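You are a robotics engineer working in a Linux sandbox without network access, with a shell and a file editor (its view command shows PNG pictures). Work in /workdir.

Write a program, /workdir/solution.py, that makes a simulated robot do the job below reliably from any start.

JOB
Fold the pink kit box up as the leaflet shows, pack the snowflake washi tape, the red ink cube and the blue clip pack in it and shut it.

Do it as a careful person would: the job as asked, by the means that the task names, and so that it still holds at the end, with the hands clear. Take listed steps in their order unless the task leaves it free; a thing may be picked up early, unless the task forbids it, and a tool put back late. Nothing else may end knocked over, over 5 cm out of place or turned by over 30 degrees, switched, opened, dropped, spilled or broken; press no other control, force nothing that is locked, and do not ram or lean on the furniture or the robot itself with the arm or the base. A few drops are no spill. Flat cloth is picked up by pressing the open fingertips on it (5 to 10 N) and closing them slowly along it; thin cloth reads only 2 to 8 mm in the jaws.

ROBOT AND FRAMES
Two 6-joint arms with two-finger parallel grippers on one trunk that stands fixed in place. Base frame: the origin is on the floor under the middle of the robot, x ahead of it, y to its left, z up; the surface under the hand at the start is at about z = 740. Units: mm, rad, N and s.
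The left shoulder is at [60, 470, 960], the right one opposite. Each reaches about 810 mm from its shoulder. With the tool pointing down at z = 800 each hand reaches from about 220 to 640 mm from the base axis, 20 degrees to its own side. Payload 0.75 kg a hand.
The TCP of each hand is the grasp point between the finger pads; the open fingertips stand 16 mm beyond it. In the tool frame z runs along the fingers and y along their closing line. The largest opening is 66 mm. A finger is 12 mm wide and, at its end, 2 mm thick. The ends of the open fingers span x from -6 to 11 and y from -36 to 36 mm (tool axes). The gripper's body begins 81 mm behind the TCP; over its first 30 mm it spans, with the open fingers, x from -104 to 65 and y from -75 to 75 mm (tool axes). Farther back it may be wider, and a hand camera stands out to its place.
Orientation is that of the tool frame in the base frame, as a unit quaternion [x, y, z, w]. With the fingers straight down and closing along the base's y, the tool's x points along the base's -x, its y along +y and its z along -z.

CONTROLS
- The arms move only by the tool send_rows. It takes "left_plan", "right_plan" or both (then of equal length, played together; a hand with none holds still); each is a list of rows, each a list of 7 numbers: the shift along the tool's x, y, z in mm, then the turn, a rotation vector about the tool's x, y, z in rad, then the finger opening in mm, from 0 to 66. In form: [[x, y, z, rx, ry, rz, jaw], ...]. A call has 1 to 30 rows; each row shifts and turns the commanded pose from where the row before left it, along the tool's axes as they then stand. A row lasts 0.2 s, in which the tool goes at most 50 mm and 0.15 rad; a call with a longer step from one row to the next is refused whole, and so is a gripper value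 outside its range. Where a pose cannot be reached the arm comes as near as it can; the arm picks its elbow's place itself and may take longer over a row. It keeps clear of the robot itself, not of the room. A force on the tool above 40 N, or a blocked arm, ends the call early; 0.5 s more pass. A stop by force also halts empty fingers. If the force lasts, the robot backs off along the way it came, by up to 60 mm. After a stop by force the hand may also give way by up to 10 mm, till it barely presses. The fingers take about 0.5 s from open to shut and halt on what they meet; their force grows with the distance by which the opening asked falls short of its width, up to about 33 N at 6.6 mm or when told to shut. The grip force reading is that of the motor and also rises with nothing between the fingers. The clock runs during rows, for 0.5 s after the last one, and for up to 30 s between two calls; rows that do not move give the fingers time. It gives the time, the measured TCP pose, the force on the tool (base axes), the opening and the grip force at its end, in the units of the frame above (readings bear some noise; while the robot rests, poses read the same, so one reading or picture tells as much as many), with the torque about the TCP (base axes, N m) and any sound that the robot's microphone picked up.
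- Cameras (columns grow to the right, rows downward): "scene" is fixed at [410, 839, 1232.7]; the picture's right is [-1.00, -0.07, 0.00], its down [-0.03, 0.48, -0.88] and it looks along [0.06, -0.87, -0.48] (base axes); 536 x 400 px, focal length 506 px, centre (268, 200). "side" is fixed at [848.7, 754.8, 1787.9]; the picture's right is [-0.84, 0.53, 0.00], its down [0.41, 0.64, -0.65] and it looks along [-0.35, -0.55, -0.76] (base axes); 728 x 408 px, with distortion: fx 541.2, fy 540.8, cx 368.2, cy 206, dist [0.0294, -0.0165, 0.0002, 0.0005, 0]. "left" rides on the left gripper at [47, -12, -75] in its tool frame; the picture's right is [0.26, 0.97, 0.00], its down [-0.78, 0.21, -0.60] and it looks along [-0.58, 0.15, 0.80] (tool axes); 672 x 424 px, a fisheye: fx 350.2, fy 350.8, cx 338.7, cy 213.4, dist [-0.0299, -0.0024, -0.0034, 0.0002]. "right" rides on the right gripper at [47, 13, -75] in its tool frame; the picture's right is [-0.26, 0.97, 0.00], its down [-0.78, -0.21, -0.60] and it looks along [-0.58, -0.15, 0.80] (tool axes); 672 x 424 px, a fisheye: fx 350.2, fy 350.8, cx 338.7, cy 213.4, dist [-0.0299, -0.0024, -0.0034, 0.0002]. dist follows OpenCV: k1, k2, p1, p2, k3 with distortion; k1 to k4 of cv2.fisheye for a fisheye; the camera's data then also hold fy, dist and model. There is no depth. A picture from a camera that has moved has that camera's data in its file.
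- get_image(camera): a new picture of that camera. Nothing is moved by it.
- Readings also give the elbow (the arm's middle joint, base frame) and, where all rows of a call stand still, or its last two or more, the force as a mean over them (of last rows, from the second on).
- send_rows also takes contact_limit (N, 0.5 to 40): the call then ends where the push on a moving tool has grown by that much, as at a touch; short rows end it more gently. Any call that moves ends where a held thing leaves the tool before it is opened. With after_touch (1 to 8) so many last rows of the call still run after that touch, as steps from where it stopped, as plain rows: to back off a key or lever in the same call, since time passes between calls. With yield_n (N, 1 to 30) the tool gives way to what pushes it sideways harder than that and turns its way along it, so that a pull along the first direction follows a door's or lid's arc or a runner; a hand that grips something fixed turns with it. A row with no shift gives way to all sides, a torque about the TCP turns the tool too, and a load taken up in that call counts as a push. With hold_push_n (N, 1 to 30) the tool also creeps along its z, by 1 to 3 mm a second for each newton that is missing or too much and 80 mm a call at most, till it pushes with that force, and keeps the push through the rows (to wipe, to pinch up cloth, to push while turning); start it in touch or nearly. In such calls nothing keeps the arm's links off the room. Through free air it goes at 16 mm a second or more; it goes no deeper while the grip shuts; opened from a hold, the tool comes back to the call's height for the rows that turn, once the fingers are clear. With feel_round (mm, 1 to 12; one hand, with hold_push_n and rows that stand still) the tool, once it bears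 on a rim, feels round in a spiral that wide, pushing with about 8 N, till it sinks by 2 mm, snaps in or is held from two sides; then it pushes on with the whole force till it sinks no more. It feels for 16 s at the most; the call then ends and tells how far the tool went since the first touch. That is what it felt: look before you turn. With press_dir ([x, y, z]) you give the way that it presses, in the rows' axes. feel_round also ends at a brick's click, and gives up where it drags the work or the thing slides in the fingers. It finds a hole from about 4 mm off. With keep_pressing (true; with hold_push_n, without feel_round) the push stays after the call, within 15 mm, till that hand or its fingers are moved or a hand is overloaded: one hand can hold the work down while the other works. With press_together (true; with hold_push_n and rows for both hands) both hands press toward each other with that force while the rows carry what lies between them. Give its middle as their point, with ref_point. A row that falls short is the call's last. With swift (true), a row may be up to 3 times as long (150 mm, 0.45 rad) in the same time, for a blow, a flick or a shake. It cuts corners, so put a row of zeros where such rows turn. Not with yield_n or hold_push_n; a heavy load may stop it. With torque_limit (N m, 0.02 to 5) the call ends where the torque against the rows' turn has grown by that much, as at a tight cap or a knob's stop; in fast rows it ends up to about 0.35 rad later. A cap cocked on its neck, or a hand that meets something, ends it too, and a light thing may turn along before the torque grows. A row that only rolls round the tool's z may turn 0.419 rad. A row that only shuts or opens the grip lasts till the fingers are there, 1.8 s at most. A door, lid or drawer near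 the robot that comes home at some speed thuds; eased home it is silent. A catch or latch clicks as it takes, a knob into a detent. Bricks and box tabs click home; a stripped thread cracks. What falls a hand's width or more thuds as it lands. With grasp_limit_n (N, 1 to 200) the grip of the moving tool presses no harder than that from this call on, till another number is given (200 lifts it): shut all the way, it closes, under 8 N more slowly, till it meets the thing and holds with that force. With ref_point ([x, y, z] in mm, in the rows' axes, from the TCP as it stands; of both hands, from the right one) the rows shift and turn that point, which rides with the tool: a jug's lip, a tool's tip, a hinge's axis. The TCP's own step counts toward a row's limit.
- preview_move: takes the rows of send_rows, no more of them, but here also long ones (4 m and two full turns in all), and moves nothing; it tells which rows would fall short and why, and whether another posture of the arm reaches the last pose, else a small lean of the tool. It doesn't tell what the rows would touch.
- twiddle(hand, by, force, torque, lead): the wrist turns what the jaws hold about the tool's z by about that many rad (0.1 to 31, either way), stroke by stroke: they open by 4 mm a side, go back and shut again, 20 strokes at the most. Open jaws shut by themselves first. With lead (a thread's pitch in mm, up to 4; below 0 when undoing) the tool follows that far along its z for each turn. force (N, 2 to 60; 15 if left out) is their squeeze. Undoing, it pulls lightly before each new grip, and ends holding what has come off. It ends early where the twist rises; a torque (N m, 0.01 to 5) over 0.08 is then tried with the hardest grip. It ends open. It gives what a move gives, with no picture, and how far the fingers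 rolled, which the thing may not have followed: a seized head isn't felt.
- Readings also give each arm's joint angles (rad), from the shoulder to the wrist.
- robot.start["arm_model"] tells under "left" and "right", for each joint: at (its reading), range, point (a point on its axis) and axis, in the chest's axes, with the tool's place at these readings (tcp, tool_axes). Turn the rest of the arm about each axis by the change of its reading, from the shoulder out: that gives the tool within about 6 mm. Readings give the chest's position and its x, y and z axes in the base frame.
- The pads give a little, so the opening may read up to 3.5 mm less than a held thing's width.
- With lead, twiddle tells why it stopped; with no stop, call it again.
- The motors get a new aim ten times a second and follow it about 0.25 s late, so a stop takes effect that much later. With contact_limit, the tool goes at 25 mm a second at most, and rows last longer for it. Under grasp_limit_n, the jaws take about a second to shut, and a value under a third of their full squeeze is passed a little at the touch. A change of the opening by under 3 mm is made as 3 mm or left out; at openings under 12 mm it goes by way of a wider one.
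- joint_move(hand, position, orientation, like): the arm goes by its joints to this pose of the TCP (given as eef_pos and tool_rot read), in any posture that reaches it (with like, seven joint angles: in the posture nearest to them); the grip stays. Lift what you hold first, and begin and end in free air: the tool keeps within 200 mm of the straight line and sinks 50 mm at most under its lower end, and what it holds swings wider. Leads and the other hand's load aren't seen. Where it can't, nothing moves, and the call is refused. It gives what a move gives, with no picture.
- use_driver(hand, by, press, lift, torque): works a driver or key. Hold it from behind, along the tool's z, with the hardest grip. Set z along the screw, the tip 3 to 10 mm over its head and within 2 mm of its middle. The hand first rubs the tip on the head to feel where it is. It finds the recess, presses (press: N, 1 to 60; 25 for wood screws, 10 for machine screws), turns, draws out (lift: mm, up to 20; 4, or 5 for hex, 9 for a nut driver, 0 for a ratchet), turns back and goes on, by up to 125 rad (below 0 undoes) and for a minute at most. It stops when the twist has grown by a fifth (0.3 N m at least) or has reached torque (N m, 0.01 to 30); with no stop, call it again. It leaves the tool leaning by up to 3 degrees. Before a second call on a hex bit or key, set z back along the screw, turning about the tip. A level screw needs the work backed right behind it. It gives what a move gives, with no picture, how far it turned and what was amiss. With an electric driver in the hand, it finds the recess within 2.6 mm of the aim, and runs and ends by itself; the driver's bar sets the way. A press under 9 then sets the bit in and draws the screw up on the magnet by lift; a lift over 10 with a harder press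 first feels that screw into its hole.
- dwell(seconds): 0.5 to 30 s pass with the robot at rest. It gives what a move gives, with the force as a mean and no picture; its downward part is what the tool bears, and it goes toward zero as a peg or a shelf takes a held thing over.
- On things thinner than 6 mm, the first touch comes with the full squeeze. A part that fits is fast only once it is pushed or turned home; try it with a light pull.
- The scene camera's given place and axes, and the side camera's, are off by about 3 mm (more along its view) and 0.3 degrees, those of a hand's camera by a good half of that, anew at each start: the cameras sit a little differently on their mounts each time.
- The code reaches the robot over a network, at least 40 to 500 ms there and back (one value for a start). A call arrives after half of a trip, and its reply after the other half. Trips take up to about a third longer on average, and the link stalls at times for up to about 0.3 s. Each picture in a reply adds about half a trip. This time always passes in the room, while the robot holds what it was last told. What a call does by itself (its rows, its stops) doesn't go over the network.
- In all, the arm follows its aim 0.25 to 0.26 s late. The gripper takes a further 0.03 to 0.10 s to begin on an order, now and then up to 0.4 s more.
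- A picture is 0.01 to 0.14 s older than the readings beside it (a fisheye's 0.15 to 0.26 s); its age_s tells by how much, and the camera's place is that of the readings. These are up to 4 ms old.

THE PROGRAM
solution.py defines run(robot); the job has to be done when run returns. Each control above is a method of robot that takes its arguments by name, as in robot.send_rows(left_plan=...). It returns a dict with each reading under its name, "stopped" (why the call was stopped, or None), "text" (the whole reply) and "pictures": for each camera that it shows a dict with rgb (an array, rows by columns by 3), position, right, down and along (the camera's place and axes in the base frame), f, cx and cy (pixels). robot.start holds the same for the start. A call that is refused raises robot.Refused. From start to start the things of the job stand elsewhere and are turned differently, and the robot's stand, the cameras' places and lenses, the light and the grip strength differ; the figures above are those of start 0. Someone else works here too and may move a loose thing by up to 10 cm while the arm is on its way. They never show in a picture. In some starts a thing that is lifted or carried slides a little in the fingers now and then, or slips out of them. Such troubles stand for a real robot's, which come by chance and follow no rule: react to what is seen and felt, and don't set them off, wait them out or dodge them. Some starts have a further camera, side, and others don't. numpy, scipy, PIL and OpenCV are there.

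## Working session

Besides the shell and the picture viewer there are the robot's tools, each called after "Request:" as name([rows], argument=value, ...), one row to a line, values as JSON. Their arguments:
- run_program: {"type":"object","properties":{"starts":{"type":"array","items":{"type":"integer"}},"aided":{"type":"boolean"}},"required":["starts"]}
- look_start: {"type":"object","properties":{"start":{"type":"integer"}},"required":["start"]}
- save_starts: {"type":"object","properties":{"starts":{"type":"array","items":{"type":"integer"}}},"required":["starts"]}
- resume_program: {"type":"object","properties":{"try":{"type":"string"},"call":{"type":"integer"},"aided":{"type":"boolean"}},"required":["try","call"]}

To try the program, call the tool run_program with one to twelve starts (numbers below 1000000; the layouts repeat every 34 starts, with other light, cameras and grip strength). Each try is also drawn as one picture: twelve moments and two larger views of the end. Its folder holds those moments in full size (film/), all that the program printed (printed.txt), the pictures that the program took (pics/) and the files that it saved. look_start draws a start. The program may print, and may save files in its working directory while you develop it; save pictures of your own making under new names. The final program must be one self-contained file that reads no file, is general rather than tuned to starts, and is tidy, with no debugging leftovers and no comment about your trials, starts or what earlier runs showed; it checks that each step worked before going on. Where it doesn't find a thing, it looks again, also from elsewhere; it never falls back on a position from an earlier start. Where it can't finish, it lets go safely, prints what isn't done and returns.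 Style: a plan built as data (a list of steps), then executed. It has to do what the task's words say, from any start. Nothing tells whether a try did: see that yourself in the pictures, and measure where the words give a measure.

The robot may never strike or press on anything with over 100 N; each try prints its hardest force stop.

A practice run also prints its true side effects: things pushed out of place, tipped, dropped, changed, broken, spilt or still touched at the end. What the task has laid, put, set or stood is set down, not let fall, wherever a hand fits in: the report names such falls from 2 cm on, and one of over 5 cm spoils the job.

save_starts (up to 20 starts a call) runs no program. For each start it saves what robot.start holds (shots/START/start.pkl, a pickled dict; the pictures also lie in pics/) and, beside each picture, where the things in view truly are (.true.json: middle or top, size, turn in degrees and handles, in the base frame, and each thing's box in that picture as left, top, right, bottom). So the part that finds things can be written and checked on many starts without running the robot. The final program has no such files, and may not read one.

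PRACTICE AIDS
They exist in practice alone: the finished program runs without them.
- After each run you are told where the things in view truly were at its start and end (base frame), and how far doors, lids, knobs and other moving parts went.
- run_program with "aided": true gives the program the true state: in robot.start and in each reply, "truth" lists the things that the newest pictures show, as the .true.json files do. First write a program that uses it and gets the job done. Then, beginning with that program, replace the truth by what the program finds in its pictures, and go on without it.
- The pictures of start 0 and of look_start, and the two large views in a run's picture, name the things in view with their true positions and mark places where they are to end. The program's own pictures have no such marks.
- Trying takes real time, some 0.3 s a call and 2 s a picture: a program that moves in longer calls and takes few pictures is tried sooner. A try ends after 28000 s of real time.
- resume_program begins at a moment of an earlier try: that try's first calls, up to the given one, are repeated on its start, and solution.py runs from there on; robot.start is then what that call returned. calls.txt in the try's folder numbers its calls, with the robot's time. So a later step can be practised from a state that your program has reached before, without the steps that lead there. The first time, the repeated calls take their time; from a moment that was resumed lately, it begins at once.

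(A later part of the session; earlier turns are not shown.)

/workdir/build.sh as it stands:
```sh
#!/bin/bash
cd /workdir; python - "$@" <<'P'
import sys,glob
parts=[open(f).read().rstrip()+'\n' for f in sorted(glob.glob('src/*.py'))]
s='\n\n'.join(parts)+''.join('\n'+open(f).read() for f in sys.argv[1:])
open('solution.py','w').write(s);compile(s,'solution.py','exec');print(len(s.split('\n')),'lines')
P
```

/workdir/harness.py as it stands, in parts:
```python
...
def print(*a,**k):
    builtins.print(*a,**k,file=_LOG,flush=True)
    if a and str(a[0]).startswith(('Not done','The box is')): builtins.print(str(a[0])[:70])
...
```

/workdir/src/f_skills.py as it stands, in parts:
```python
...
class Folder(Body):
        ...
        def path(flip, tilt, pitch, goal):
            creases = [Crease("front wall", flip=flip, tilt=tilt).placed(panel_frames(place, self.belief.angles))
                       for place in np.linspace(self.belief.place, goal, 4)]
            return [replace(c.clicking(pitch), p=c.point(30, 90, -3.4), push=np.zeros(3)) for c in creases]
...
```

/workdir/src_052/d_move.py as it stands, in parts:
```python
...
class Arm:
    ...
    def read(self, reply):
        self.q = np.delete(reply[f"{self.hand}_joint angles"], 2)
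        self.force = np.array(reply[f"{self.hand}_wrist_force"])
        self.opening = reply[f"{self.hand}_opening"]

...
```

```bash
cd /workdir && cat src/a_*.py src/b_*.py src/e_*.py
```

```text
"""Folds the pink kit box as its leaflet shows, packs the three goods and shuts the lid."""

import re
from dataclasses import dataclass, field, replace
from typing import Callable

import cv2
import numpy as np
from scipy.spatial.transform import Rotation

UP = np.array([0.0, 0.0, 1.0])
TABLE = 740.0


def unit(v):
    v = np.asarray(v, float)
    return v / (np.linalg.norm(v, axis=-1, keepdims=True) + 1e-12)


def turn(v):
    return Rotation.from_rotvec(v).as_matrix()


def rotvec(R):
    return Rotation.from_matrix(R).as_rotvec()


def ry(a):
    c, s = np.cos(a), np.sin(a)
    return np.array([[c, 0, s], [0, 1, 0], [-s, 0, c]])


def rz(a):
    c, s = np.cos(a), np.sin(a)
    return np.array([[c, -s, 0], [s, c, 0], [0, 0, 1]])


def wrap(a):
    return (a + np.pi) % (2 * np.pi) - np.pi


def sin(degrees):
    return np.sin(np.radians(degrees))


def cos(degrees):
    return np.cos(np.radians(degrees))


# ---------------------------------------------------------------- The arms' geometry

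HANDS = ("left", "right")
UPPER_ARM, UPPER_BEND, FOREARM, HAND = 305.8, 0.1962, 300.0, 199.8
SHOULDER = {"left": np.array([60.0, 470.0, 960.0]), "right": np.array([60.0, -470.0, 960.0])}
MIRROR = {"left": -1.0, "right": 1.0}
JOINT_LOW = np.array([-2.9, -1.7, 0.36, -2.9, 0.2, -3.04])
JOINT_HIGH = np.array([2.9, 1.19, 3.0, 2.9, 2.14, 3.04])
TIPS = np.array([4.5, 0.0, 16.0])
WIDE = 66.0


def forward(hand, q):
    """The place of the point between the fingertips, and the tool's axes."""
    m = MIRROR[hand]
    base = rz(m * q[0])
    elbow = SHOULDER[hand] + base @ ry(q[1] + UPPER_BEND)[:, 2] * UPPER_ARM
    fore = base @ ry(q[1] + q[2])
    R = fore @ rz(m * q[3]) @ ry(q[4]) @ rz(m * q[5])
    return elbow + fore[:, 2] * FOREARM + R @ (TIPS + UP * HAND), R


def inverse(hand, p, R):
    """The joint angles for a pose of the fingertips; beyond reach the arm is left stretched."""
    m = MIRROR[hand]
    w = p - R @ (TIPS + UP * HAND) - SHOULDER[hand]
    azimuth = np.arctan2(w[1], w[0])
    c = min(1.0, (w @ w - UPPER_ARM ** 2 - FOREARM ** 2) / (2 * UPPER_ARM * FOREARM))
    bend = np.arccos(c)
    lift = np.arctan2(np.hypot(w[0], w[1]), w[2]) - np.arctan2(FOREARM * np.sin(bend), UPPER_ARM + FOREARM * c)
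    M = (rz(azimuth) @ ry(lift + bend)).T @ R
    return np.array([m * azimuth, lift - UPPER_BEND, bend + UPPER_BEND, m * np.arctan2(M[1, 2], M[0, 2]),
                     np.arccos(np.clip(M[2, 2], -1, 1)), m * np.arctan2(M[2, 1], -M[2, 0])])


def jacobian(hand, q, point):
    """For each joint's turn, the shift of a point that rides with the tool, and the tool's turn."""
    m = MIRROR[hand]
    base = rz(m * q[0])
    elbow = SHOULDER[hand] + base @ ry(q[1] + UPPER_BEND)[:, 2] * UPPER_ARM
    fore = base @ ry(q[1] + q[2])
    wrist = elbow + fore[:, 2] * FOREARM
    rolled = fore @ rz(m * q[3])
    axes = np.array([m * UP, base[:, 1], base[:, 1], m * fore[:, 2], rolled[:, 1], m * (rolled @ ry(q[4]))[:, 2]])
    pivots = np.array([SHOULDER[hand]] * 2 + [elbow] + [wrist] * 3)
    return np.vstack([np.cross(axes, point - pivots).T, axes.T])


def tool_axes(pointing, closing):
    z = unit(pointing)
    y = unit(closing - z * (z @ closing))
    return np.column_stack([np.cross(y, z), y, z])
# ---------------------------------------------------------------- The box

CARD = 3.0


def mirrored(points):
    return [(-x, y) for x, y in points]


def symmetric(half):
    return half + mirrored(half)[::-1]


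def both_sides(name, parent, hinge, outward, outline):
    own = lambda side, text: text if text in ("base", "lid") else f"{side} {text}"
    return {own("right", name): (own("right", parent), hinge, outward, outline),
            own("left", name): (own("left", parent), mirrored([hinge])[0], mirrored([outward])[0],
                                mirrored(outline)[::-1])}


# The flat blank, x to the box's right and y toward its lid: parent, a point of the crease, the way from the
# crease out over the panel, and the outline, counter-clockwise.
PANELS = {
    "base": (None, (0, 0), (0, 1), symmetric([(77, -67), (77, 67)])),
    **both_sides("side", "base", (76.5, 0), (1, 0), [(76.5, -64.4), (123.8, -64.4), (123.8, 64.4), (76.5, 64.4)]),
    **both_sides("front ear", "side", (100, -63.2), (0, -1),
                 [(79.7, -123.2), (111.6, -123.2), (122, -101), (122, -63.2), (79.7, -63.2)]),
    **both_sides("back ear", "side", (100, 63.2), (0, 1),
                 [(79.8, 63.2), (122, 63.2), (122, 97.5), (111.2, 118.1), (79.8, 118.1)]),
    "front wall": ("base", (0, -66.5), (0, -1), symmetric([(77, -114.8), (77, -66.5)])),
    "wall top": ("front wall", (0, -113.6), (0, -1), symmetric([(73.8, -121), (73.8, -113.6)])),
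    "inner wall": ("wall top", (0, -120.3), (0, -1), symmetric([(71, -164.8), (73.8, -120.3)])),
    "back wall": ("base", (0, 66.5), (0, 1), symmetric([(77, 66.5), (77, 114.9)])),
    "lid": ("back wall", (0, 113.4), (0, 1), symmetric([(73.4, 113.4), (73.4, 237.7)])),
    **both_sides("lid wing", "lid", (72, 175), (1, 0),
                 [(72, 119.7), (85, 123.4), (96, 134.5), (105, 148.5), (111.7, 162), (111.7, 215), (72, 231)]),
    "lid flap": ("lid", (0, 236.2), (0, 1), symmetric([(68, 236.2), (56, 276)])),
}
HINGES = [name for name in PANELS if name != "base"]


def lineage(name):
    return [] if name == "base" else lineage(PANELS[name][0]) + [name]


def outline_samples(spacing=4.0):
    """Points round each panel's outline: its number, place, outward normal and whether it is a cut edge."""
    rows = []
    for i, (name, (_, hinge, outward, outline)) in enumerate(PANELS.items()):
        creases = [(h, o) for n, (parent, h, o, _) in PANELS.items() if parent == name or (n == name and parent)]
        for a, b in zip(np.array(outline), np.roll(outline, -1, 0)):
            count = max(1, int(np.linalg.norm(b - a) / spacing))
            along = unit(b - a)
            for p in a + (b - a) * (np.arange(count)[:, None] + 0.5) / count:
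                cut = all(abs((p - h) @ o) > 1.6 or abs(along @ o) > 0.1 for h, o in creases)
                tab = name == "inner wall" and p[1] < -164 and 22 < abs(p[0]) < 62
                if not tab:
                    rows.append([i, *p, along[1], -along[0], cut])
    rows = np.array(rows, float)
    flat = np.zeros((len(rows), 1))
    return rows[:, 0].astype(int), np.c_[rows[:, 1:3], flat], np.c_[rows[:, 3:5], flat], rows[:, 5] > 0


EDGE_PANEL, EDGE_POINT, EDGE_NORMAL, EDGE_CUT = outline_samples()
MOVED_BY = np.array([[hinge in lineage(name) for hinge in HINGES] for name in PANELS])


def panel_frames(place, angles):
    """For each panel, the turn and shift that take the flat blank's middle plane to the base frame."""
    frames = {"base": (rz(place[2]), np.array([place[0], place[1], TABLE + CARD / 2]))}
    for name in HINGES:
        parent, hinge, outward, _ = PANELS[name]
        R, t = frames[parent]
        fold = turn(np.array([outward[1], -outward[0], 0.0]) * np.radians(angles[name]))
        h = np.array([*hinge, 0.0])
        frames[name] = (R @ fold, t + R @ (h - fold @ h))
    return frames


def card_hits(frames, eye, rays):
    """How far each ray goes till it meets each panel's face; infinite where it misses."""
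    reach = np.full((len(PANELS), len(rays)), np.inf)
    for i, (name, (R, t)) in enumerate(frames.items()):
        o, d = (eye - t) @ R, rays @ R
        far = (np.sign(o[2]) * CARD / 2 - o[2]) / np.where(abs(d[:, 2]) < 1e-9, 1e-9, d[:, 2])
        p = o[:2] + d[:, :2] * far[:, None]
        a = np.array(PANELS[name][3], float)
        e = np.roll(a, -1, 0) - a
        inside = (e[:, 0] * (p[:, 1:] - a[:, 1]) - e[:, 1] * (p[:, :1] - a[:, 0]) >= 0).all(1)
        reach[i] = np.where(inside & (far > 0), far, np.inf)
    return reach


def visible_edges(frames, eye):
    """The outline points that should show as an edge of pink: their numbers, places and outward normals."""
    R = np.array([f[0] for f in frames.values()])[EDGE_PANEL]
    t = np.array([f[1] for f in frames.values()])[EDGE_PANEL]
    p = np.einsum("nij,nj->ni", R, EDGE_POINT) + t
    out = np.einsum("nij,nj->ni", R, EDGE_NORMAL)
    view = unit(eye - p)
    facing = (R[:, :, 2] * view).sum(1)
    p += R[:, :, 2] * np.sign(facing)[:, None] * CARD / 2
    distance = np.linalg.norm(p - eye, axis=1)
    rim = EDGE_CUT & ((out * view).sum(1) > 0.5)
    across = out - R[:, :, 2] * (np.sign(facing) * rim)[:, None]
    across = unit(across - view * (across * view).sum(1)[:, None])
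    seen, within, beyond = (card_hits(frames, eye, unit(p + shift - eye)).min(0) for shift in (-0.5 * out, -2 * across, 3.5 * across))
    keep = (seen > distance - 2.5) & np.where(rim, np.isfinite(within) & (beyond > distance + 4), (abs(facing) > 0.12) & np.isinf(beyond))
    return np.flatnonzero(keep), p[keep], np.cross(R[:, :, 2], out)[keep], across[keep]


# ---------------------------------------------------------------- The goods and their board

@dataclass
class Thing:
    """An upright block or roll, known by its pixels' log ratios of red and of blue to green."""
    size: tuple
    tint: Callable
    round: bool = False

    def outline(self, place, z):
        angles = np.arange(0, 360, 20)
        corners = np.c_[cos(angles), sin(angles)] if self.round else np.array([(1, 1), (-1, 1), (-1, -1), (1, -1)])
        return np.insert(corners * self.size[:2] / 2, 2, 0, 1) @ rz(place[2]).T + [*place[:2], z]

    def margin(self, place, points):
        """How far points lie within the outline; below 0 outside it."""
        local = (np.asarray(points)[..., :2] - place[:2]) @ rz(place[2])[:2, :2]
        return (np.array(self.size[:2]) / 2 - abs(local)).min(-1)


BOARD = "board"
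THINGS = {BOARD: Thing((120, 240, 8), lambda red, blue: (blue < -0.09) & (red > -0.06) & (red < 0.35) & (red - blue > 0.12)),
          "washi tape": Thing((42, 42, 19), lambda red, blue: (red < -0.14) & (red + blue < -0.3), round=True),
          "ink cube": Thing((34, 34, 19), lambda red, blue: red > 0.68),
          "clip pack": Thing((30, 50, 19), lambda red, blue: (blue - red > 0.27) & (blue > 0.14) & (red < 0.0))}
# Where the goods go in the box, and the direction in which the fingers close on them there.
SLOTS = {"washi tape": (-34, 2, 90), "clip pack": (26, -13, 90), "ink cube": (24, 29, 0)}
GOODS = list(SLOTS)
# ---------------------------------------------------------------- Keeping clear

DOWN = tool_axes(-UP, np.array([0.0, 1.0, 0.0]))
PARKED = {"left": Way(np.array([300.0, 400.0, 990.0]), DOWN), "right": Way(np.array([300.0, -400.0, 990.0]), DOWN)}
OTHER = {"left": "right", "right": "left"}
STAND_EDGE, STAND_TOP, TABLE_EDGE, FAR_EDGE, BOARD_LINE = 188.0, 838.0, 240.0, 570.0, -180.0

# The gripper's rail, wrist and camera brackets: from and to along x, half their width, from and to behind the tips.
HAND_BLOCKS = np.array([(-30, 18, 75, 97, 121), (-40, 32, 36, 97, 250), (-108, -30, 22, 91, 156), (20, 55, 22, 80, 105)])
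BLOCK_POINTS = np.array([(x, y, -d) for low, high, half, near, far in HAND_BLOCKS
                         for x in np.linspace(low, high, 3) for y in np.linspace(-half, half, 2 + half // 15)
                         for d in np.linspace(near, far, 2 + (far - near) // 40)])
FINGER_POINTS = np.array([(x, y, -d) for d in (0, 15, 30, 48, 75) for y in (0, min(27, 1.5 + 0.51 * d))
                          for x in (max(-33, -5 - 0.54 * d), min(24, 5 + 0.37 * d))])


def hand_points(way):
    finger = FINGER_POINTS + [0, way.jaw / 2, 0]
    return np.vstack([BLOCK_POINTS, finger, finger * [1, -1, 1]]) @ way.R.T + way.p


def hand_distance(way, points):
    """How near the gripper comes to some points; below 0 if one lies inside it."""
    x, y, z = ((points - way.p) @ way.R).T
    depth, y = -z, abs(y)
    back = y - way.jaw / 2
    parts = [[z, -back, 0.89 * (back - 1.5 - 0.51 * depth), back - 27, depth - 100,
              0.94 * (x - 5 - 0.37 * depth), 0.88 * (-x - 5 - 0.54 * depth), x - 24, -x - 33]]
    parts += [[low - x, x - high, y - half, near - depth, depth - far] for low, high, half, near, far in HAND_BLOCKS]
    return min(np.max(part, 0).min(initial=99) for part in parts)


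def face_points(outline):
    """Points spread over a panel's face."""
    a = np.array(outline, float)
    grid = np.stack(np.meshgrid(*(np.arange(low + 6, high, 12) for low, high in zip(a.min(0), a.max(0)))), -1).reshape(-1, 2)
    inside = [cv2.pointPolygonTest(a.astype(np.float32), tuple(p), False) > 0 for p in grid]
    return np.insert(grid[inside], 2, 0, 1)


CARD_POINTS = {name: np.vstack([EDGE_POINT[EDGE_PANEL == i], face_points(PANELS[name][3])]) for i, name in enumerate(PANELS)}


def card_points(frames, but=()):
    """Points of the card, leaving out some panels and all that hangs on them."""
    return np.concatenate([CARD_POINTS[name] @ R.T + t for name, (R, t) in frames.items() if not set(but) & set(lineage(name))])


def raised_card(frames, but=()):
    points = card_points(frames, but)
    return points[points[:, 2] > TABLE + 12]


def room(hand, ways, card, others=()):
    """The least room, in mm to spare, that a hand has along some poses: to the joints' limits, the table, the
    robot's stand, points of card and the other hand in some poses."""
    spare = min(30.0, -100 * strain(hand, ways))
    theirs = np.concatenate([hand_points(way) for way in others] or [np.zeros((0, 3))])
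    for way in ways if spare > 0 else ():
        points = hand_points(way)
        x, z = points[:, 0], points[:, 2]
        spare = min(spare, z[:len(BLOCK_POINTS)].min() - TABLE - 12, np.maximum(x - STAND_EDGE, z - STAND_TOP).min() - 4,
                    (FAR_EDGE + 0.45 * (z - TABLE) - x).min(), 2 * hand_distance(way, card) - 6, hand_distance(way, theirs) - 12)
    return spare - 100 * (strain(hand, ways) > 0)


def passage(hand, steps, card, others):
    """The least room on a route; away from its ends, and between its steps too, the card gets a wider berth."""
    out = lambda way: min(np.linalg.norm(way.p - end.p) for end in (steps[0], steps[-1]))
    spare = room(hand, [step for step in steps if out(step) > 15] or steps[-1:], card, others)
    for a, b in zip(steps, steps[1:]):
        if spare > -20 and hand_distance(a, card) < 60:
            between = [a.toward(b, share) for share in (0.25, 0.5, 0.75, 1)]
            spare = min([spare] + [hand_distance(way, card) - min(11, out(way) / 6 - 3) for way in between])
    return spare


def climb(hand, way, height):
    """Ways that bring a hand to a height: first straight up, then by the shoulder, which is never out of reach."""
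    up = way.moved(UP * max(0.0, TABLE + min(height, 110) - way.p[2]))
    q = inverse(hand, up.p, up.R)
    q[1] -= max(0.0, TABLE + height - up.p[2]) / np.linalg.norm((up.p - SHOULDER[hand])[:2])
    return [up, Way(*forward(hand, q), way.jaw)]


def leaning(azimuth, lean, roll):
    """The tool pointing down, leant toward a side and turned about itself; all in degrees."""
    return turn(np.radians(lean) * np.array([-sin(azimuth), cos(azimuth), 0])) @ rz(np.radians(roll)) @ DOWN


def attitudes(leans, step=30):
    return [(lean, leaning(azimuth, lean, roll)) for lean in leans for azimuth in range(0, 360 if lean else 1, step)
            for roll in range(0, 360, step)]


def touching(point, R, push):
    """Shut fingertips that press on a level surface."""
    return Way(point + UP * (5 * abs(R[2, 0]) + 1.5 * abs(R[2, 1])), R, 0.0, np.asarray(push, float))
```

```bash
cd /workdir && cat src/c_*.py; cat harness.py x0.py x7.py
```

```text
# ---------------------------------------------------------------- Pictures

class View:
    """One picture with its camera, whose place and axes can be corrected."""

    def __init__(self, camera, picture):
        self.camera, self.data = camera, picture
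        self.rgb = np.asarray(picture["rgb"], np.uint8)
        axes = np.column_stack([picture[k] for k in ("right", "down", "along")])
        self.given = np.array(picture["position"], float), Rotation.from_matrix(axes).as_matrix()
        self.eye, self.axes = self.given
        self.focal = np.array([picture["f"], picture.get("fy", picture["f"])], float)
        self.centre = np.array([picture["cx"], picture["cy"]], float)
        self.smooth = cv2.GaussianBlur(self.rgb.astype(np.float32), (0, 0), 0.7)
        r, g, b = self.smooth.transpose(2, 0, 1)
        hue = (r + 0.7 * b - 1.7 * g) / (r + 25)
        neutral = np.median(np.r_[hue[(hue < 0.1) & (g > 110)], 0.0])
        washed_out = np.interp(np.minimum(r, b), (244, 253), (1, 0.15))
        self.hue = (hue - np.clip(neutral + 0.1, 0.06, 0.17) * washed_out).astype(np.float32)
        self.pink, self.bright = self.hue * (r + 25), np.maximum(r, g)
        dark = (self.bright < 75) & (self.hue < 0.12) | (self.bright < 45)
        dark = cv2.morphologyEx(dark.astype(np.uint8), cv2.MORPH_OPEN, np.ones((7, 7), np.uint8))
        self.hidden = cv2.dilate(dark, np.ones((7, 7), np.uint8)).astype(np.float32)
        self.card = ((self.hue > 0) & (g > 0.4 * r) & (r > 0.9 * b)).astype(np.float32)
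        grey = (self.hue < 0) & (g > 110) & (self.smooth.max(2) < 250)
        ratios = np.log((r + 8) / (g + 8)), np.log((b + 8) / (g + 8))
        self.ratios = [ratio - np.float32(np.clip(np.percentile(np.r_[ratio[grey], 0], share), -0.12, 0.06))
                       for ratio, share in zip(ratios, (40, 60))]

    def project(self, points):
        c = (np.asarray(points, float) - self.eye) @ self.axes
        k = self.data.get("dist")
        if self.data.get("model") == "fisheye":
            r = np.hypot(c[..., 0], c[..., 1]) + 1e-9
            a = np.arctan2(r, c[..., 2])
            bent = a * np.polyval([*k[::-1], 1], np.minimum(a * a, 1.7))
            return c[..., :2] * (bent / r)[..., None] * self.focal + self.centre
        xy = c[..., :2] / np.maximum(c[..., 2:], 1.0)
        if k is not None:
            x, y = np.clip(xy[..., 0], -1, 1), np.clip(xy[..., 1], -1, 1)
            r2 = x * x + y * y
            xy = xy * np.polyval([k[4], k[1], k[0], 1], r2)[..., None] + np.stack(
                [2 * k[2] * x * y + k[3] * (r2 + 2 * x * x), k[2] * (r2 + 2 * y * y) + 2 * k[3] * x * y], -1)
        return xy * self.focal + self.centre

    def sample(self, layer, pixels, outside=0.0):
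        pixels = np.clip(pixels, -1e4, 1e4).astype(np.float32)
        return cv2.remap(layer, pixels[..., 0], pixels[..., 1], cv2.INTER_LINEAR, borderValue=outside)

    def hide(self, points):
        """Leaves out the part of the picture that some points enclose."""
        cv2.fillPoly(self.hidden, [cv2.convexHull(np.clip(self.project(points), -4000, 4000).astype(np.int32))], 1.0)

    def cross_lines(self, points, along, across, span):
        """Lines of pixels across edges, and how far each edge moves on its line as its point moves."""
        uv = self.project(points)
        tangent = unit(self.project(points + along) - uv)
        normal = np.c_[tangent[:, 1], -tangent[:, 0]]
        normal *= np.sign((normal * (self.project(points + across) - uv)).sum(1))[:, None]
        gradient = np.stack([((self.project(points + 0.1 * e) - uv) * normal).sum(1) * 10 for e in np.eye(3)], 1)
        return uv[:, None] + normal[:, None] * np.arange(-span - 2, span + 3)[:, None], gradient

    def card_edges(self, frames, span):
        """Finds the card's edges near where they are expected: the outline points' numbers and places, the
        misses in pixels, their gradients, and how many points were in plain view."""
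        index, points, along, across = visible_edges(frames, self.eye)
        if not len(index):
            return index, points, np.zeros(0), points, 0
        lines, gradient = self.cross_lines(points, along, across, span)
        pink, clear = self.sample(self.pink, lines), self.sample(self.hidden, lines, 1.0) == 0
        usable = clear[:, 2:-2] & (self.sample(self.hue, lines)[:, :-4] > 0)
        miss, strength = steepest_drop(pink, usable / (np.maximum(pink[:, 1:-3], 0) + 25))
        found = strength > 0.17
        return index[found], points[found], miss[found], gradient[found], int(clear[:, span + 2].sum())

    def silhouette(self, frames):
        mask = np.zeros(self.card.shape, np.uint8)
        for i, (R, t) in enumerate(frames.values()):
            outline = self.project(EDGE_POINT[EDGE_PANEL == i] @ R.T + t)
            cv2.fillPoly(mask, [np.clip(outline, -4000, 4000).round().astype(np.int32)], 1)
        return mask

    def agreement(self, frames):
        """Pink pixels that the box would cover, less the others that it would cover."""
        return float((self.silhouette(frames) * (1 - self.hidden) * (2 * self.card - 1)).sum())


def steepest_drop(profiles, weight):
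    """Where each profile drops most, preferring its middle: pixels from the middle, and the weighted drop."""
    drop = profiles[:, :-2] - profiles[:, 2:]
    span = drop.shape[1] // 2 - 1
    steps = np.arange(-span, span + 1)
    score = drop[:, 1:-1] * weight * np.exp(-0.5 * (steps / span) ** 2)
    rows, best = np.arange(len(score)), score.argmax(1)
    a, b, c = (drop[rows, best + i] for i in range(3))
    return steps[best] + np.clip(0.5 * (a - c) / np.minimum(a - 2 * b + c, -1e-6), -1, 1), score[rows, best]


def ground_map(view, grid):
    """For each cell of a grid on the table, the pixels that it covers: counted for it if pink, else against it."""
    pixels = view.project(grid)
    down, across = np.gradient(pixels, axis=(0, 1))
    area = abs(down[..., 0] * across[..., 1] - down[..., 1] * across[..., 0])
    seen = (1 - view.sample(view.hidden, pixels, 1.0)) * (2 * view.sample(view.card, pixels) - 1)
    return (seen * area / np.median(area)).astype(np.float32)


def search_box(views, states, near, reach, yaws):
    """The place within reach of a point, and the one of some states of folding, that best cover the pink in the views."""
    step, half = 4, 100
    x, y = np.meshgrid(np.arange(60, 860, step), np.arange(-560, 760, step), indexing="ij")
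    grid = np.stack([x, y, np.full(x.shape, TABLE + CARD)], -1)
    unlikely = np.maximum(np.hypot(x - near[0], y - near[1]) - reach, 0) + np.maximum(abs(x - 405) - 185, 0)
    maps = [np.pad(ground_map(view, grid), half) for view in views]

    def match(centre, yaw, number):
        frames, score = panel_frames((*centre, yaw), states[number]), -40 * unlikely
        for view, seen in zip(views, maps):
            shadow = np.zeros((2 * half + 1,) * 2, np.float32)
            for name, (R, t) in frames.items():
                rays = np.insert(np.array(PANELS[name][3], float), 2, 0, 1) @ R.T + t - view.eye
                cast = view.eye + rays * ((TABLE + CARD - view.eye[2]) / np.minimum(rays[:, 2:], -20))
                cv2.fillPoly(shadow, [((cast[:, :2] - centre) / step + half).round()[:, ::-1].astype(np.int32)], 1)
            score = score + cv2.matchTemplate(seen, shadow, cv2.TM_CCORR)
        i, j = np.unravel_index(score.argmax(), score.shape)
        return score[i, j], (*grid[i, j, :2], wrap(yaw)), number

    place = near
    for _ in range(2):
        _, place, number = max(match(place[:2], yaw, number) for number in range(len(states)) for yaw in yaws)
    return place, number


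def match_thing(view, thing, floor, near, span, step):
    """The place within a span where a thing's outline best meets its colour and edges of colour in a view,
    and how well it does."""
    top, half = floor + thing.size[2], int((np.hypot(*thing.size[:2]) / 2 + 3 * thing.size[2]) / step)
    ticks = np.arange(-half - span // step, half + span // step + 1) * step
    grid = np.stack([*np.meshgrid(near[0] + ticks, near[1] + ticks, indexing="ij"), np.full((len(ticks),) * 2, top)], -1)
    pixels = view.project(grid)
    on_table = (grid[..., 0] > 190) & (grid[..., 0] < 640) & (grid[..., 1] > -520)
    tint = view.sample(thing.tint(*view.ratios).astype(np.float32), pixels) * on_table
    colour = cv2.GaussianBlur(view.sample(np.dstack([*view.ratios, 0.2 * np.log(view.bright + 8)]), pixels), (0, 0), 1.0)
    in_view = cv2.erode(view.sample(np.ones_like(view.bright), pixels), np.ones((7, 7), np.uint8))
    edges = (np.minimum(np.linalg.norm(np.gradient(colour, axis=(0, 1)), axis=(0, 3)) / 0.12, 1) * in_view).astype(np.float32)
    fits = []
    for yaw in [0.0] if thing.round else np.arange(0, np.pi, 2 * step / max(thing.size)):
        rays = np.vstack([thing.outline((*near[:2], yaw), z) for z in (floor, top)]) - view.eye
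        cast = view.eye + rays * ((top - view.eye[2]) / np.minimum(rays[:, 2:], -20))
        hull = cv2.convexHull((((cast[:, :2] - near[:2]) / step + half) * 16).round()[:, ::-1].astype(np.int32))
        face, rim, ring = np.zeros((3, 2 * half + 1, 2 * half + 1), np.uint8)
        cv2.fillPoly(face, [hull], 255, cv2.LINE_AA, 4)
        cv2.polylines(rim, [hull], True, 255, 1, cv2.LINE_AA, 4)
        cv2.polylines(ring, [hull], True, 255, max(5, min(thing.size[:2]) // 3 // step), cv2.LINE_AA, 4)
        within, edged, around = (cv2.matchTemplate(layer, (mask / mask.sum()).astype(np.float32), cv2.TM_CCORR)
                                 for layer, mask in ((tint, face), (edges, rim), (tint, ring * (face == 0))))
        score = np.sqrt(np.maximum(within - around, 0)) * (0.2 + edged)
        i, j = np.unravel_index(score.argmax(), score.shape)
        fits.append((score[i, j], (*grid[i + half, j + half, :2], yaw)))
    score, place = max(fits)
    return np.array(place), score


# ---------------------------------------------------------------- What is known of the box and the arms

OFFSETS = {"left": slice(0, 6), "right": slice(12, 18)}
MOUNT = {"left": slice(6, 12), "right": slice(18, 24)}
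PLACE, FOLDS, JITTER = slice(24, 27), slice(27, 41), slice(41, 47)
ARM_DOUBT = np.r_[np.radians([2.5, 1, 1, 4, 1.5, 4]), [2.0] * 3, np.radians([0.2] * 3)]
FINGER_EDGES = [((0.5, 16.0), (8.0, 16.0), (0, 1)), ((-1.1, 14.5), (-4.5, -4.0), (-1, 0))]


class Belief:
    """A Kalman filter over the joints' offsets, the hand cameras' mounts, the box's place and its folds."""

    def __init__(self, mounts):
        self.mounts = mounts
        self.x = np.zeros(FOLDS.stop)
        self.x[PLACE] = 400, 180, 0
        self.P = np.diag(np.r_[ARM_DOUBT, ARM_DOUBT, 10, 10, 0.1, [0.3] * len(HINGES)] ** 2)

    @property
    def place(self):
        return self.x[PLACE].copy()

    @property
    def angles(self):
        return dict(zip(HINGES, self.x[FOLDS]))

    def frames(self, x=None):
        x = self.x if x is None else x
        return panel_frames(x[PLACE], dict(zip(HINGES, x[FOLDS])))

    def reset(self, i, value, doubt):
        self.x[i] = value
        self.P[i, :] = self.P[:, i] = 0
        self.P[i, i] = doubt ** 2

    def expect_place(self, place, doubt):
        for i, (value, sd) in enumerate(zip(place, (doubt, doubt, doubt / 120))):
            self.reset(PLACE.start + i, value, sd)

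    def loosen_place(self, doubt):
        self.P[PLACE, PLACE] += np.diag([doubt, doubt, doubt / 120]) ** 2

    def expect_fold(self, name, angle, doubt):
        self.reset(FOLDS.start + HINGES.index(name), angle, doubt)

    def expect_folds(self, angles, doubt):
        for name, angle in angles.items():
            self.expect_fold(name, angle, doubt)

    def aim(self, view, x=None):
        """Corrects the view's camera, and gives its shift and turn for each element of the state."""
        x = np.r_[self.x, np.zeros(6)] if x is None else x
        twist = np.zeros((6, len(x)))
        twist[:, JITTER] = np.eye(6)
        eye, axes = view.given
        if view.camera in HANDS:
            hand = view.camera
            shift, held = self.mounts[hand]
            R = axes @ held.T
            q = inverse(hand, eye - R @ shift, R) + x[OFFSETS[hand]]
            p, R = forward(hand, q)
            eye, axes = p + R @ (shift + x[MOUNT[hand]][:3]), R @ turn(x[MOUNT[hand]][3:]) @ held
            twist[:, OFFSETS[hand]] = jacobian(hand, q, eye)
            twist[:, MOUNT[hand]] = np.kron(np.eye(2), R)
        view.eye, view.axes = eye + x[JITTER][:3], turn(x[JITTER][3:]) @ axes
        return twist

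    def measure_mount(self, view, opening):
        """Corrects a hand camera's mount by where its picture shows the fingers."""
        hand = view.camera
        ends = [(np.array([a[0], s * opening / 2, a[1]]), np.array([b[0], s * opening / 2, b[1]]), [n[0], 0, n[1]])
                for a, b, n in FINGER_EDGES for s in (-1, 1)]
        points = np.concatenate([np.linspace(a, b, 8) for a, b, _ in ends]) - TIPS
        along = np.repeat([unit(b - a) for a, b, _ in ends], 8, 0)
        across = np.repeat([n for _, _, n in ends], 8, 0)
        shift, view.axes = self.mounts[hand]
        prior, error = np.eye(3) / 4, np.zeros(3)
        for span in (22, 14, 8, 4, 4):
            view.eye = shift + error
            lines, gradient = view.cross_lines(points, along, across, span)
            bright = view.sample(view.bright, lines)
            miss, strength = steepest_drop(-bright, bright[:, :-4] < 100)
            weight = (strength > 12) / (1 + (4 * miss / span) ** 2) / 8
            information = gradient.T @ (gradient * weight[:, None]) + prior
            error += np.linalg.solve(information, -gradient.T @ (weight * miss) - prior @ error)
        seen = ((strength > 12) & (abs(miss) < 1.5)).reshape(4, 8).mean(1).min() > 0.6
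        if seen:
            for i in range(3):
                self.reset(MOUNT[hand].start + i, error[i], 0.5)
        return seen

    def fit(self, view, start, spans):
        """Fits the state to the card's edges in a view: the state, its information, and how many of the
        points in plain view lie on an edge, of how many."""
        jitter = (0.8, 0.15) if view.camera in HANDS else (4.0, 0.35)
        prior = np.zeros((JITTER.stop,) * 2)
        prior[:FOLDS.stop, :FOLDS.stop] = np.linalg.inv(self.P)
        prior[JITTER, JITTER] = np.diag(np.repeat([jitter[0], np.radians(jitter[1])], 3) ** -2.0)
        mean, x = np.r_[self.x, np.zeros(6)], np.r_[start, np.zeros(6)]
        for span in spans:
            twist, frames = self.aim(view, x), self.frames(x)
            index, points, miss, gradient, clear = view.card_edges(frames, span)
            J = -np.c_[gradient, np.cross(points - view.eye, gradient)] @ twist
            J[:, PLACE] = np.c_[gradient[:, :2], np.cross(points - frames["base"][1], gradient)[:, 2]]
            for k, name in enumerate(HINGES):
                (R, t), (_, hinge, outward, _) = frames[name], PANELS[name]
                motion = np.cross(R @ [outward[1], -outward[0], 0], points - R @ [*hinge, 0] - t)
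                J[:, FOLDS.start + k] = np.radians((motion * gradient).sum(1)) * MOVED_BY[EDGE_PANEL[index], k]
            scale, change = np.maximum(max(0.8, span / 4), 0.5 * np.linalg.norm(gradient, axis=1)), np.zeros(len(x))
            for _ in range(4):
                weight = 0.15 / (scale ** 2 + (miss - J @ change) ** 2)
                information = prior + J.T @ (J * weight[:, None])
                change = np.linalg.solve(information, J.T @ (weight * miss) + prior @ (mean - x))
            x = x + change
        self.surprise = (x - mean) @ prior @ (x - mean)
        return x, information, int((abs(miss) < np.maximum(1.5, np.linalg.norm(gradient, axis=1))).sum()), clear

    def try_guess(self, view, guess):
        """Fits a view from a guess at some folds without taking it in: a score, and what the fit gives."""
        before = self.x.copy(), self.P.copy()
        self.expect_folds(guess, 12)
        x, information, good, clear = self.fit(view, self.x, (48, 40, 32, 24, 18, 12, 8, 5, 4, 4))
        self.x, self.P = before
        self.aim(view, x)
        return view.agreement(self.frames(x)) + 60 * (2 * good - clear), x, information, good, clear

    def update(self, view, guesses=({},)):
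        """Takes in a view, starting from the best of some guesses at folds; tells whether the box fitted."""
        if view.camera in HANDS:
            drift = np.arange(len(self.x))[OFFSETS[view.camera]]
            self.P[drift, drift] += np.radians([0.06, 0.04, 0.04, 0.1, 0.1, 0.1]) ** 2
        _, x, information, good, clear = max((self.try_guess(view, guess) for guess in guesses), key=lambda fit: fit[0])
        self.quality = good, clear
        if good < max(25, 0.6 * clear):
            self.aim(view)
            return False
        self.x, self.P = x[:FOLDS.stop], np.linalg.inv(information)[:FOLDS.stop, :FOLDS.stop]
        self.aim(view, x)
        return True

# ================= dev harness
import pickle,os,builtins,traceback,sys as _sys,time as _time
np.set_printoptions(precision=1,suppress=True,linewidth=200)
_LOG=open('log.txt','a')
def print(*a,**k):
    builtins.print(*a,**k,file=_LOG,flush=True)
    if a and str(a[0]).startswith(('Not done','The box is')): builtins.print(str(a[0])[:70])
def _short(n): return 'flap' if n=='lid flap' else 'lid' if n=='lid' else ''.join(w[0] for w in n.split())
LAST={};TN={'washi tape':'snowflake washi tape','ink cube':'red ink cube','clip pack':'blue clip pack','board':'goods board'}
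class Spy:
    def __init__(s,robot,n=0): s.r=robot;s.start=robot.start;s.Refused=robot.Refused;s.n=n;s.T={};s.t=0;s.note(robot.start)
    def note(s,r):
        s.t=r.get('t',s.t);s.last=r
        for t in r.get('truth',[]): s.T[t['name'].replace('pink kit box ','')]=t
    def __getattr__(s,name):
        f=getattr(s.r,name)
        def g(**k):
            s.n+=1;r=f(**k);s.note(r)
            extra=[l for l in r['text'].split('\n') if not l.startswith(('left_','right_','t:','chest','truth'))and l.strip()]
            if name!='get_image' and (r['stopped'] or any(w in ' '.join(extra) for w in('short','ound','click','commanded','heard'))): print('   !',s.n,' | '.join(e for e in extra if 'joints allow' not in e)[:230])
            return r
        return g
def show(body,tag,hand=None):
    s=body.robot;b=s.T.get('pink kit box');B=body.belief;o=f"{s.n} {tag}"
    if b: o+=f" {b['centre'][0]:.0f},{b['centre'][1]:.0f},{b['yaw']:.0f} "+(f"z{b['centre'][2]-741:.0f} t{b['tilt']} " if b['centre'][2]>742.5 else '')+' '.join(f"{_short(n)}={t['now']:.0f}" for n,t in s.T.items() if 'now' in t and abs(t['now']-LAST.get(n,0))>0.9)
    LAST.update({n:t['now'] for n,t in s.T.items() if 'now' in t and abs(t['now']-LAST.get(n,0))>0.9})
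    if hand:
        a=body.arms[hand];R=rz(B.place[2]);f=lambda v:','.join(f'{x:.0f}' for x in v);o+=f" |@{f(R.T@(a.pose[0]-[*B.place[:2],740]))} e {f(R.T@(a.pose[0]-a.aim.p))} F {f(R.T@a.force)} o{a.opening}"
    print(o)
def overlay(v,frames,span=4):
    im=v.rgb.copy();i,p,_,_=visible_edges(frames,v.eye)
    for u in v.project(p):
        if abs(u).max()<2000: cv2.circle(im,tuple((u*8).astype(int)),7,(0,0,255),-1,cv2.LINE_AA,3)
    i,p,m,g,n=v.card_edges(frames,span)
    for u,mm in zip(v.project(p),m): cv2.circle(im,tuple((u*8).astype(int)),8,(0,200,0) if abs(mm)<1.5 else (255,120,0),-1,cv2.LINE_AA,3)
    return im
_update=Belief.update;SPY=[None]
def _upd(B,view,guesses=({},)):
    pre=(B.x.copy(),B.P.copy());ok=_update(B,view,guesses);s=SPY[0];n=s.n;tag=f'{n:04d}_{view.camera}'
    bad=' '.join(f"{_short(k)}={a:.0f}"+(f"/{s.T[k]['now']:.0f}" if k in s.T else '') for k,a in B.angles.items() if (abs(a-s.T[k]['now'])>(1.5 if 'wing' in k else 4.5) if k in s.T else abs(a)>3))
    pic=dict(view.data);pic['rgb']=cv2.imencode('.png',view.rgb)[1]
    if not ok or any(abs(a-s.T[k]['now'])>8 for k,a in B.angles.items() if k in s.T) or B.quality[0]<0.68*B.quality[1]:
        pickle.dump(dict(camera=view.camera,pic=pic,x=pre[0],P=pre[1],mounts=B.mounts,guesses=guesses,T=dict(s.T)),open(f'look_{tag}.pkl','wb'))
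    cv2.imwrite(f'ov_{tag}.jpg',overlay(view,B.frames())[...,::-1])
    b=s.T.get('pink kit box');e=np.array([*(B.place[:2]-b['centre'][:2]),np.degrees(wrap(B.place[2]-np.radians(b['yaw'])))]) if b else B.place*[1,1,57.3]
    print(f"   look {n} {view.camera} {'ok' if ok else 'FAIL'} {B.quality[0]}/{B.quality[1]} s{B.surprise:.0f} {e} {bad}");return ok
Belief.update=_upd
_spot=Worker.spot
def _sp(b,view,name,span):
    ok=_spot(b,view,name,span);t=b.robot.T.get(TN[name]);p=b.things.get(name)
    e=np.array([*(p[:2]-t['centre'][:2]),np.degrees(p[2])-t.get('yaw',0)]) if t and ok else p
    if ok:
        im=view.rgb.copy();fl=TABLE if name==BOARD else b.floor_under(p)
        for z in(fl,fl+THINGS[name].size[2]): cv2.polylines(im,[np.clip(view.project(THINGS[name].outline(p,z)),-999,2000).round().astype(np.int32)],True,(255,255,0))
        cv2.imwrite(f'ov_{b.robot.n:04d}_{name.split()[-1]}.jpg',im[...,::-1])
    print(f"   spot {b.robot.n} {view.camera} {name} {'ok' if ok else 'FAIL'} {b.quality:.2f} {e}",t and [round(c) for c in t['centre']]);return ok
Worker.spot=_sp
def save(body,tag):
    A={h:{k:(vars(v) if k=='aim' else v) for k,v in vars(a).items() if k!='belief'} for h,a in body.arms.items()}
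    rest={k:v for k,v in vars(body).items() if k not in('robot','belief','arms','taken_from')}
    pickle.dump(dict(B=vars(body.belief),A=A,rest=rest,n=body.robot.n,T=body.robot.T),open(f'ck_{tag}.pkl','wb'))
def begin(robot,ck=None):
    if not ck:
        SPY[0]=Spy(robot);return _Worker(SPY[0])
    d=pickle.load(open(ck,'rb'));b=_Worker.__new__(_Worker);b.things={};b.taken_from=None;b.folding=False;b.wing_folds={};b.packed=[];vars(b).update(d['rest']);SPY[0]=b.robot=Spy(robot,d['n']);b.robot.T={**d['T'],**b.robot.T}
    b.belief=Belief.__new__(Belief);vars(b.belief).update(d['B']);b.arms={}
    for h,v in d['A'].items():
        a=b.arms[h]=Arm.__new__(Arm);a.in_doubt=False;vars(a).update(v);a.aim=Way(**v['aim']);a.belief=b.belief
    return b
_play=Body.play;QUIET={'touch_down','let_up'}
def _pl(b,steps,free=False,**o):
    f=_sys._getframe(1)
    while f.f_code.co_name in('move','play','_pl','_pl3','together','rise'): f=f.f_back
    try: _play(b,steps,free,**o)
    finally:
        if not free and f.f_code.co_name not in QUIET: show(b,f"{f.f_code.co_name[:9]}:{f.f_lineno} {list(steps)[0][0]}",list(steps)[0])
Body.play=_pl
_carry=carry_out;_Worker=Worker;_run=run;_ALL=list(PLAN);_T0=_time.time()
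def carry_out(b,step):
    if _sys._getframe(1).f_code.co_name!='run': return _carry(b,step)
    i=next(k for k,s in enumerate(_ALL) if s is step);save(b,i);print(f'== {i} {step.what}: call {b.robot.n} t {b.robot.t:.0f} real {_time.time()-_T0:.0f}')
    ok=_carry(b,step);show(b,'-> '+('done' if ok else 'FAILED'))
    if step is PLAN[-1]: save(b,i+1)
    return ok
def drive(robot,first=0,last=99,ck=None,prepare=None):
    global Worker
    b=begin(robot,ck);PLAN[:]=_ALL[first:last];Worker=lambda robot:b
    if prepare: prepare(b)
    try: _run(robot)
    except Exception: print(traceback.format_exc());builtins.print(traceback.format_exc()[-400:])
    print(f'== end: call {b.robot.n} t {b.robot.t:.0f} real {_time.time()-_T0:.0f}',' '.join(f"{_short(n)}={t['now']:.0f}" for n,t in b.robot.T.items() if 'now' in t))
def run(robot): drive(robot)

# ================= mischief: moves the box, interrupts skills
_carry2=carry_out;RNG=[None];TODO={};FUSE=[0]
def mischief_box(b,i):
    r=RNG[0];old=b.belief.place;a=r.uniform(0,6.3);d=r.uniform(60,100)
    goal=old+[d*np.cos(a),d*np.sin(a),r.uniform(-.3,.3)];goal[0]=np.clip(goal[0],315,425)
    print('   MISCHIEF box',i,goal-old)
    try:
        b.park();hand,t=(b.carry_tray if b.belief.angles['inner wall']>70 else b.tow)(goal);b.park();b.picture('scene');show(b,'moved')
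    except Trouble as e: print('   mischief failed',e)
    b.belief.expect_place(old,1)
_pl2=Body.play
def _pl3(b,steps,free=False,**o):
    _pl2(b,steps,free,**o)
    if FUSE[0] and b.folding:
        FUSE[0]-=1
        if not FUSE[0]:
            f=_sys._getframe(1)
            while f.f_code.co_name in('move','play','_pl','_pl3','together','rise'): f=f.f_back
            for arm in b.arms.values(): arm.sense=arm.sense*1
            print('   MISCHIEF stop in',f.f_code.co_name,f.f_lineno);raise Trouble('mischief')
Body.play=_pl3
def carry_out(b,step):
    if _sys._getframe(1).f_code.co_name!='run': return _carry(b,step)
    i=next(k for k,s in enumerate(_ALL) if s is step);save(b,i);print(f'== {i} {step.what}: call {b.robot.n} t {b.robot.t:.0f} real {_time.time()-_T0:.0f}')
    if i==1:
        r=RNG[0]=np.random.default_rng(int(b.belief.place[0]*100))
        TODO.update({int(k):'box' for k in [r.choice([4,6,18]),r.choice([22,23,24])]})
        TODO.update({int(k):'stop' for k in [r.integers(3,7),r.integers(7,11),r.integers(11,15),r.integers(15,18),r.integers(18,21)]+[24]*int(r.integers(0,2))})
        print('   TODO',TODO)
    if TODO.get(i)=='box': mischief_box(b,i)
    FUSE[0]=int(RNG[0].integers(1,{24:16,14:8}.get(i,6))) if TODO.get(i)=='stop' else 0
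    ok=_carry(b,step);show(b,'-> '+('done' if ok else 'FAILED'))
    return ok
def run(robot): drive(robot)
```

```bash
cd /workdir && ./build.sh && ls runs | tail -12 && cat lg.py && for r in runs/05[123]*; do echo -n "$(basename $r) "; grep -h -A0 -- "-> done" $r/log.txt | head -0; python - "$r" <<'P'
import sys,re
t=open(sys.argv[1]+'/log.txt').read() if __import__('os').path.exists(sys.argv[1]+'/log.txt') else ''
out=[]
for k,nm in ((5,'ls'),(6,'rs')):
    m=re.search(r'== %d .*?(?=== %d )'%(k,k+1),t,re.S)
    if m:
        v=re.findall(r'\b%s=(\d+)(?!/)\b'%nm,m[0]); out.append(nm+':'+','.join(v[-3:]))
print(out)
P
done
```

```text
1993 lines
052_start31
052_start32
053_start35
053_start36
053_start37
053_start38
053_start39
053_start40
053_start41
053_start42
053_start43
053_start44
"lg.py RUN START [steps...] : summary or the detail of some steps"
import sys,glob,re
f=sorted(glob.glob(f'/workdir/runs/{sys.argv[1]}*_start{sys.argv[2]}/log.txt'))[-1];L=open(f).read().split('\n');want=set(sys.argv[3:]);cur=None
if not want:
    o=''
    for l in L:
        m=re.match(r'== (\d+) .*call (\d+)',l)
        if m: o+=f' [{m[1]}@{m[2]}]'
        elif l.startswith('While'): o+=' !'+l.split(': ',1)[1][:45]
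        elif 'FAIL' in l and 'look' in l: o+=' x'+l.split()[1]+':'+l.split()[4]
        elif l.startswith('   !') and 'click' not in l: o+=' ?'+l[5:60]
        elif l.startswith('== end'): o+='\n'+l
        elif 'go: tight' in l: o+=' tight'+l.split()[-1][:4]
        elif l.startswith('Traceback'): o+=' TRACEBACK'
    print(sys.argv[2],o)
for l in L:
    m=re.match(r'== (\w+)',l)
    if m: cur=m[1]
    if cur in want: print(l[:165])
051_start15 ['ls:140,84', 'rs:136,81']
051_start16 ['ls:140,84', 'rs:136,82']
051_start17 ['ls:10,139,83', 'rs:136,81']
051_start18 ['ls:141,84', 'rs:136,82']
051_start19 ['ls:140,84', 'rs:135,80']
051_start20 ['ls:140,84', 'rs:137,81']
051_start21 ['ls:140,84', 'rs:135,82,80']
051_start22 ['ls:140,84', 'rs:134,80']
051_start33 ['ls:141,85', 'rs:135,81']
051_start4 ['ls:140,84', 'rs:136,82,81']
051_start5 ['ls:140,84', 'rs:136,84,81']
051_start9 ['ls:140,84', 'rs:11,136,82']
052_start17 ['ls:140,83', 'rs:136,81']
052_start23 ['ls:140,84', 'rs:136,81']
052_start24 ['ls:140,84', 'rs:136,81']
052_start25 ['ls:142,86', 'rs:136,82']
052_start26 ['ls:139,83', 'rs:136,81']
052_start27 ['ls:140,84', 'rs:136,82']
052_start28 ['ls:140,84', 'rs:136,82']
052_start30 ['ls:139,84', 'rs:136,82']
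052_start31 ['ls:140,85', 'rs:136,81']
052_start32 ['ls:140,84', 'rs:136,81']
053_start35 ['ls:140,84', 'rs:135,81']
053_start36 ['ls:140,84', 'rs:136,81']
053_start37 ['ls:140,84', 'rs:135,81']
053_start38 ['ls:140,85', 'rs:136,82']
053_start39 ['ls:140,85', 'rs:136,71']
053_start40 ['ls:139,83', 'rs:135,81']
053_start41 ['ls:139,84', 'rs:135,81']
053_start42 ['ls:140,84', 'rs:137,83,82']
053_start43 ['ls:140,84', 'rs:136,82']
053_start44 ['ls:140,84', 'rs:135,81']
```

```bash
cd /workdir && python lg.py 053 39 2 | cut -c1-260 | head -60; python lg.py 053 40 26 | cut -c1-260 | head -50
```

```text
== 2 bring the box between the arms: call 39 t 84 real 109
   look 42 left ok 185/177 s0 [1.5 3.6 0.6] 
46 drag:1162 l 326,109,-48  |@93,185,5 e 2,-1,2 F 4,-1,16 o0.0
47 drag:1164 l 297,135,-40  |@28,191,5 e 2,-1,2 F 7,0,10 o0.0
48 drag:1164 l 273,159,-33  |@-32,196,5 e 1,-1,-0 F 7,-0,10 o0.0
49 drag:1164 l 253,184,-26  |@-92,201,4 e 1,-1,-0 F 7,-1,10 o0.0
50 drag:1164 l 234,212,-20  |@-150,206,4 e 2,-1,-0 F 6,1,9 o0.0
51 drag:1166 l 234,212,-20  |@-151,206,4 e 1,-1,-1 F -2,-0,10 o0.0
   look 53 scene ok 214/216 s5 [3.6 9.7 0.5] 
   look 55 left ok 156/153 s2 [0.7 3.8 0.6] 
   look 58 right ok 177/171 s1 [0.2 3.6 0.6] 
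62 drag:1162 r 234,212,-20  |@100,-89,6 e -0,1,1 F -7,2,16 o0.0
63 drag:1164 r 275,165,-14  |@173,-111,7 e 10,-1,2 F -4,3,10 o0.0
64 drag:1164 r 311,125,-10  |@233,-134,8 e 14,-4,0 F -4,-1,8 o0.0
65 drag:1164 r 326,110,-9  |@263,-144,6 e -13,5,-2 F -10,3,12 o0.0
   ! 66 stops so far: 1 | stopped in row 5 (right hand): the arm was blocked; the commanded pose is now the measured one
66 drag:1164 r 326,110,-9  |@268,-145,5 e 0,0,0 F 0,-2,5 o0.0
While trying to bring the box between the arms: the move was stopped: stopped in row 5 (right hand): the arm was blocked; the commanded pose is now the measured one
   re-anchor [ -5.8  19.3   0.2   3.9   9.6 -12.3]
   re-anchor [-4.  -2.1  9.   0.6 -2.6 -7. ]
   look 73 scene ok 314/321 s1 [0.2 8.6 0.2] 
   look 73 side ok 185/180 s1 [1.3 5.5 0.3] 
   look 75 left ok 202/199 s1 [0.8 3.7 0.3] 
   look 77 left ok 140/139 s0 [0.1 2.9 0.5] 
81 drag:1162 l 326,109,-9  |@-89,188,5 e 2,-2,1 F 0,6,13 o0.0
82 drag:1164 l 322,56,-8  |@-87,131,5 e -2,2,1 F -3,9,21 o0.0
83 drag:1164 l 320,3,-7  |@-83,75,5 e -3,2,-0 F -2,6,13 o0.0
84 drag:1166 l 320,3,-7  |@-83,75,5 e -3,1,0 F -1,-0,14 o0.0
   look 86 scene ok 304/314 s4 [ 7.7 12.5  0.1] 
   look 88 left ok 209/207 s3 [ 1.4  4.3 -0.1] 
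   look 91 right ok 124/123 s1 [1.3 5.  0.2] 
95 drag:1162 r 321,3,-7  |@101,-90,6 e 1,1,2 F -5,-3,12 o0.0
96 drag:1164 r 355,10,-1  |@144,-66,6 e -0,1,2 F -7,-7,14 o0.0
97 drag:1166 r 355,11,-1  |@144,-66,6 e -0,1,1 F 2,0,16 o0.0
   look 99 scene ok 310/320 s2 [-1.4  8.1  0.2] 
   look 101 right ok 126/125 s1 [0.4 4.6 0.4] 
   look 104 left ok 198/199 s1 [0.3 4.2 0.4] 
   look 106 left ok 145/151 s0 [0.7 4.1 0.4] 
   look 108 left ok 262/265 s0 [0.6 4.1 0.4] 
   look 111 right ok 182/177 s1 [0.8 3.8 0.4] 
   look 113 right ok 265/271 s2 [1.7 4.1 0.5] 
   look 115 right ok 129/138 s0 [1.5 4.1 0.5] 
115 -> done 355,11,-1 
== 26 slide the board back: call 817 t 1788 real 1783
   re-anchor [ 25.4 -15.   42.6   7.1 -41.2  27.1]
   spot 820 right board ok 0.77 [ 0.  -1.1  0.1] [344, -338, 744]
   ! 826 stops so far: 1, the hardest at 43 N | stopped in row 3 (right hand): the force on the tool passed its limit at 43 N (the readings are from after the stop);
826 drag:1162 r 341,53,1  |@-5,-383,8 e 0,0,0 F -1,0,-0 o5.6
While trying to slide the board back: the move was stopped: stopped in row 3 (right hand): the force on the tool passed its limit at 43 N (the readings are from afte
   re-anchor [ 15.6 -25.2  29.    7.7  10.2  24.2]
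   re-anchor [  6.2 -12.5  13.9  -2.5  -3.7   7.8]
   look 833 scene ok 176/183 s0 [-4.   3.3 -0.6] flap=65/87
   look 833 side ok 245/264 s0 [-3.4  2.7 -0.6] flap=65/87
   look 835 left ok 209/255 s2 [-0.2 -1.7 -0.3] flap=65/87
   spot 838 right board ok 0.77 [-3.   0.9  1.1] [345, -340, 744]
845 drag:1162 r 341,53,1  |@-4,-390,8 e -0,1,-0 F -0,-11,21 o0.0
846 drag:1164 r 341,53,1  |@-4,-332,7 e -2,5,-1 F -1,-9,19 o0.0
847 drag:1164 r 341,53,1  |@0,-284,8 e 0,6,0 F -2,-10,21 o0.0
848 drag:1166 r 341,53,1  |@-0,-284,8 e 0,6,0 F -1,2,22 o0.0
   spot 851 right board ok 0.79 [-2.   0.   0.1] [348, -234, 744]
851 -> done 341,53,1 
The box is folded, packed and shut.
```

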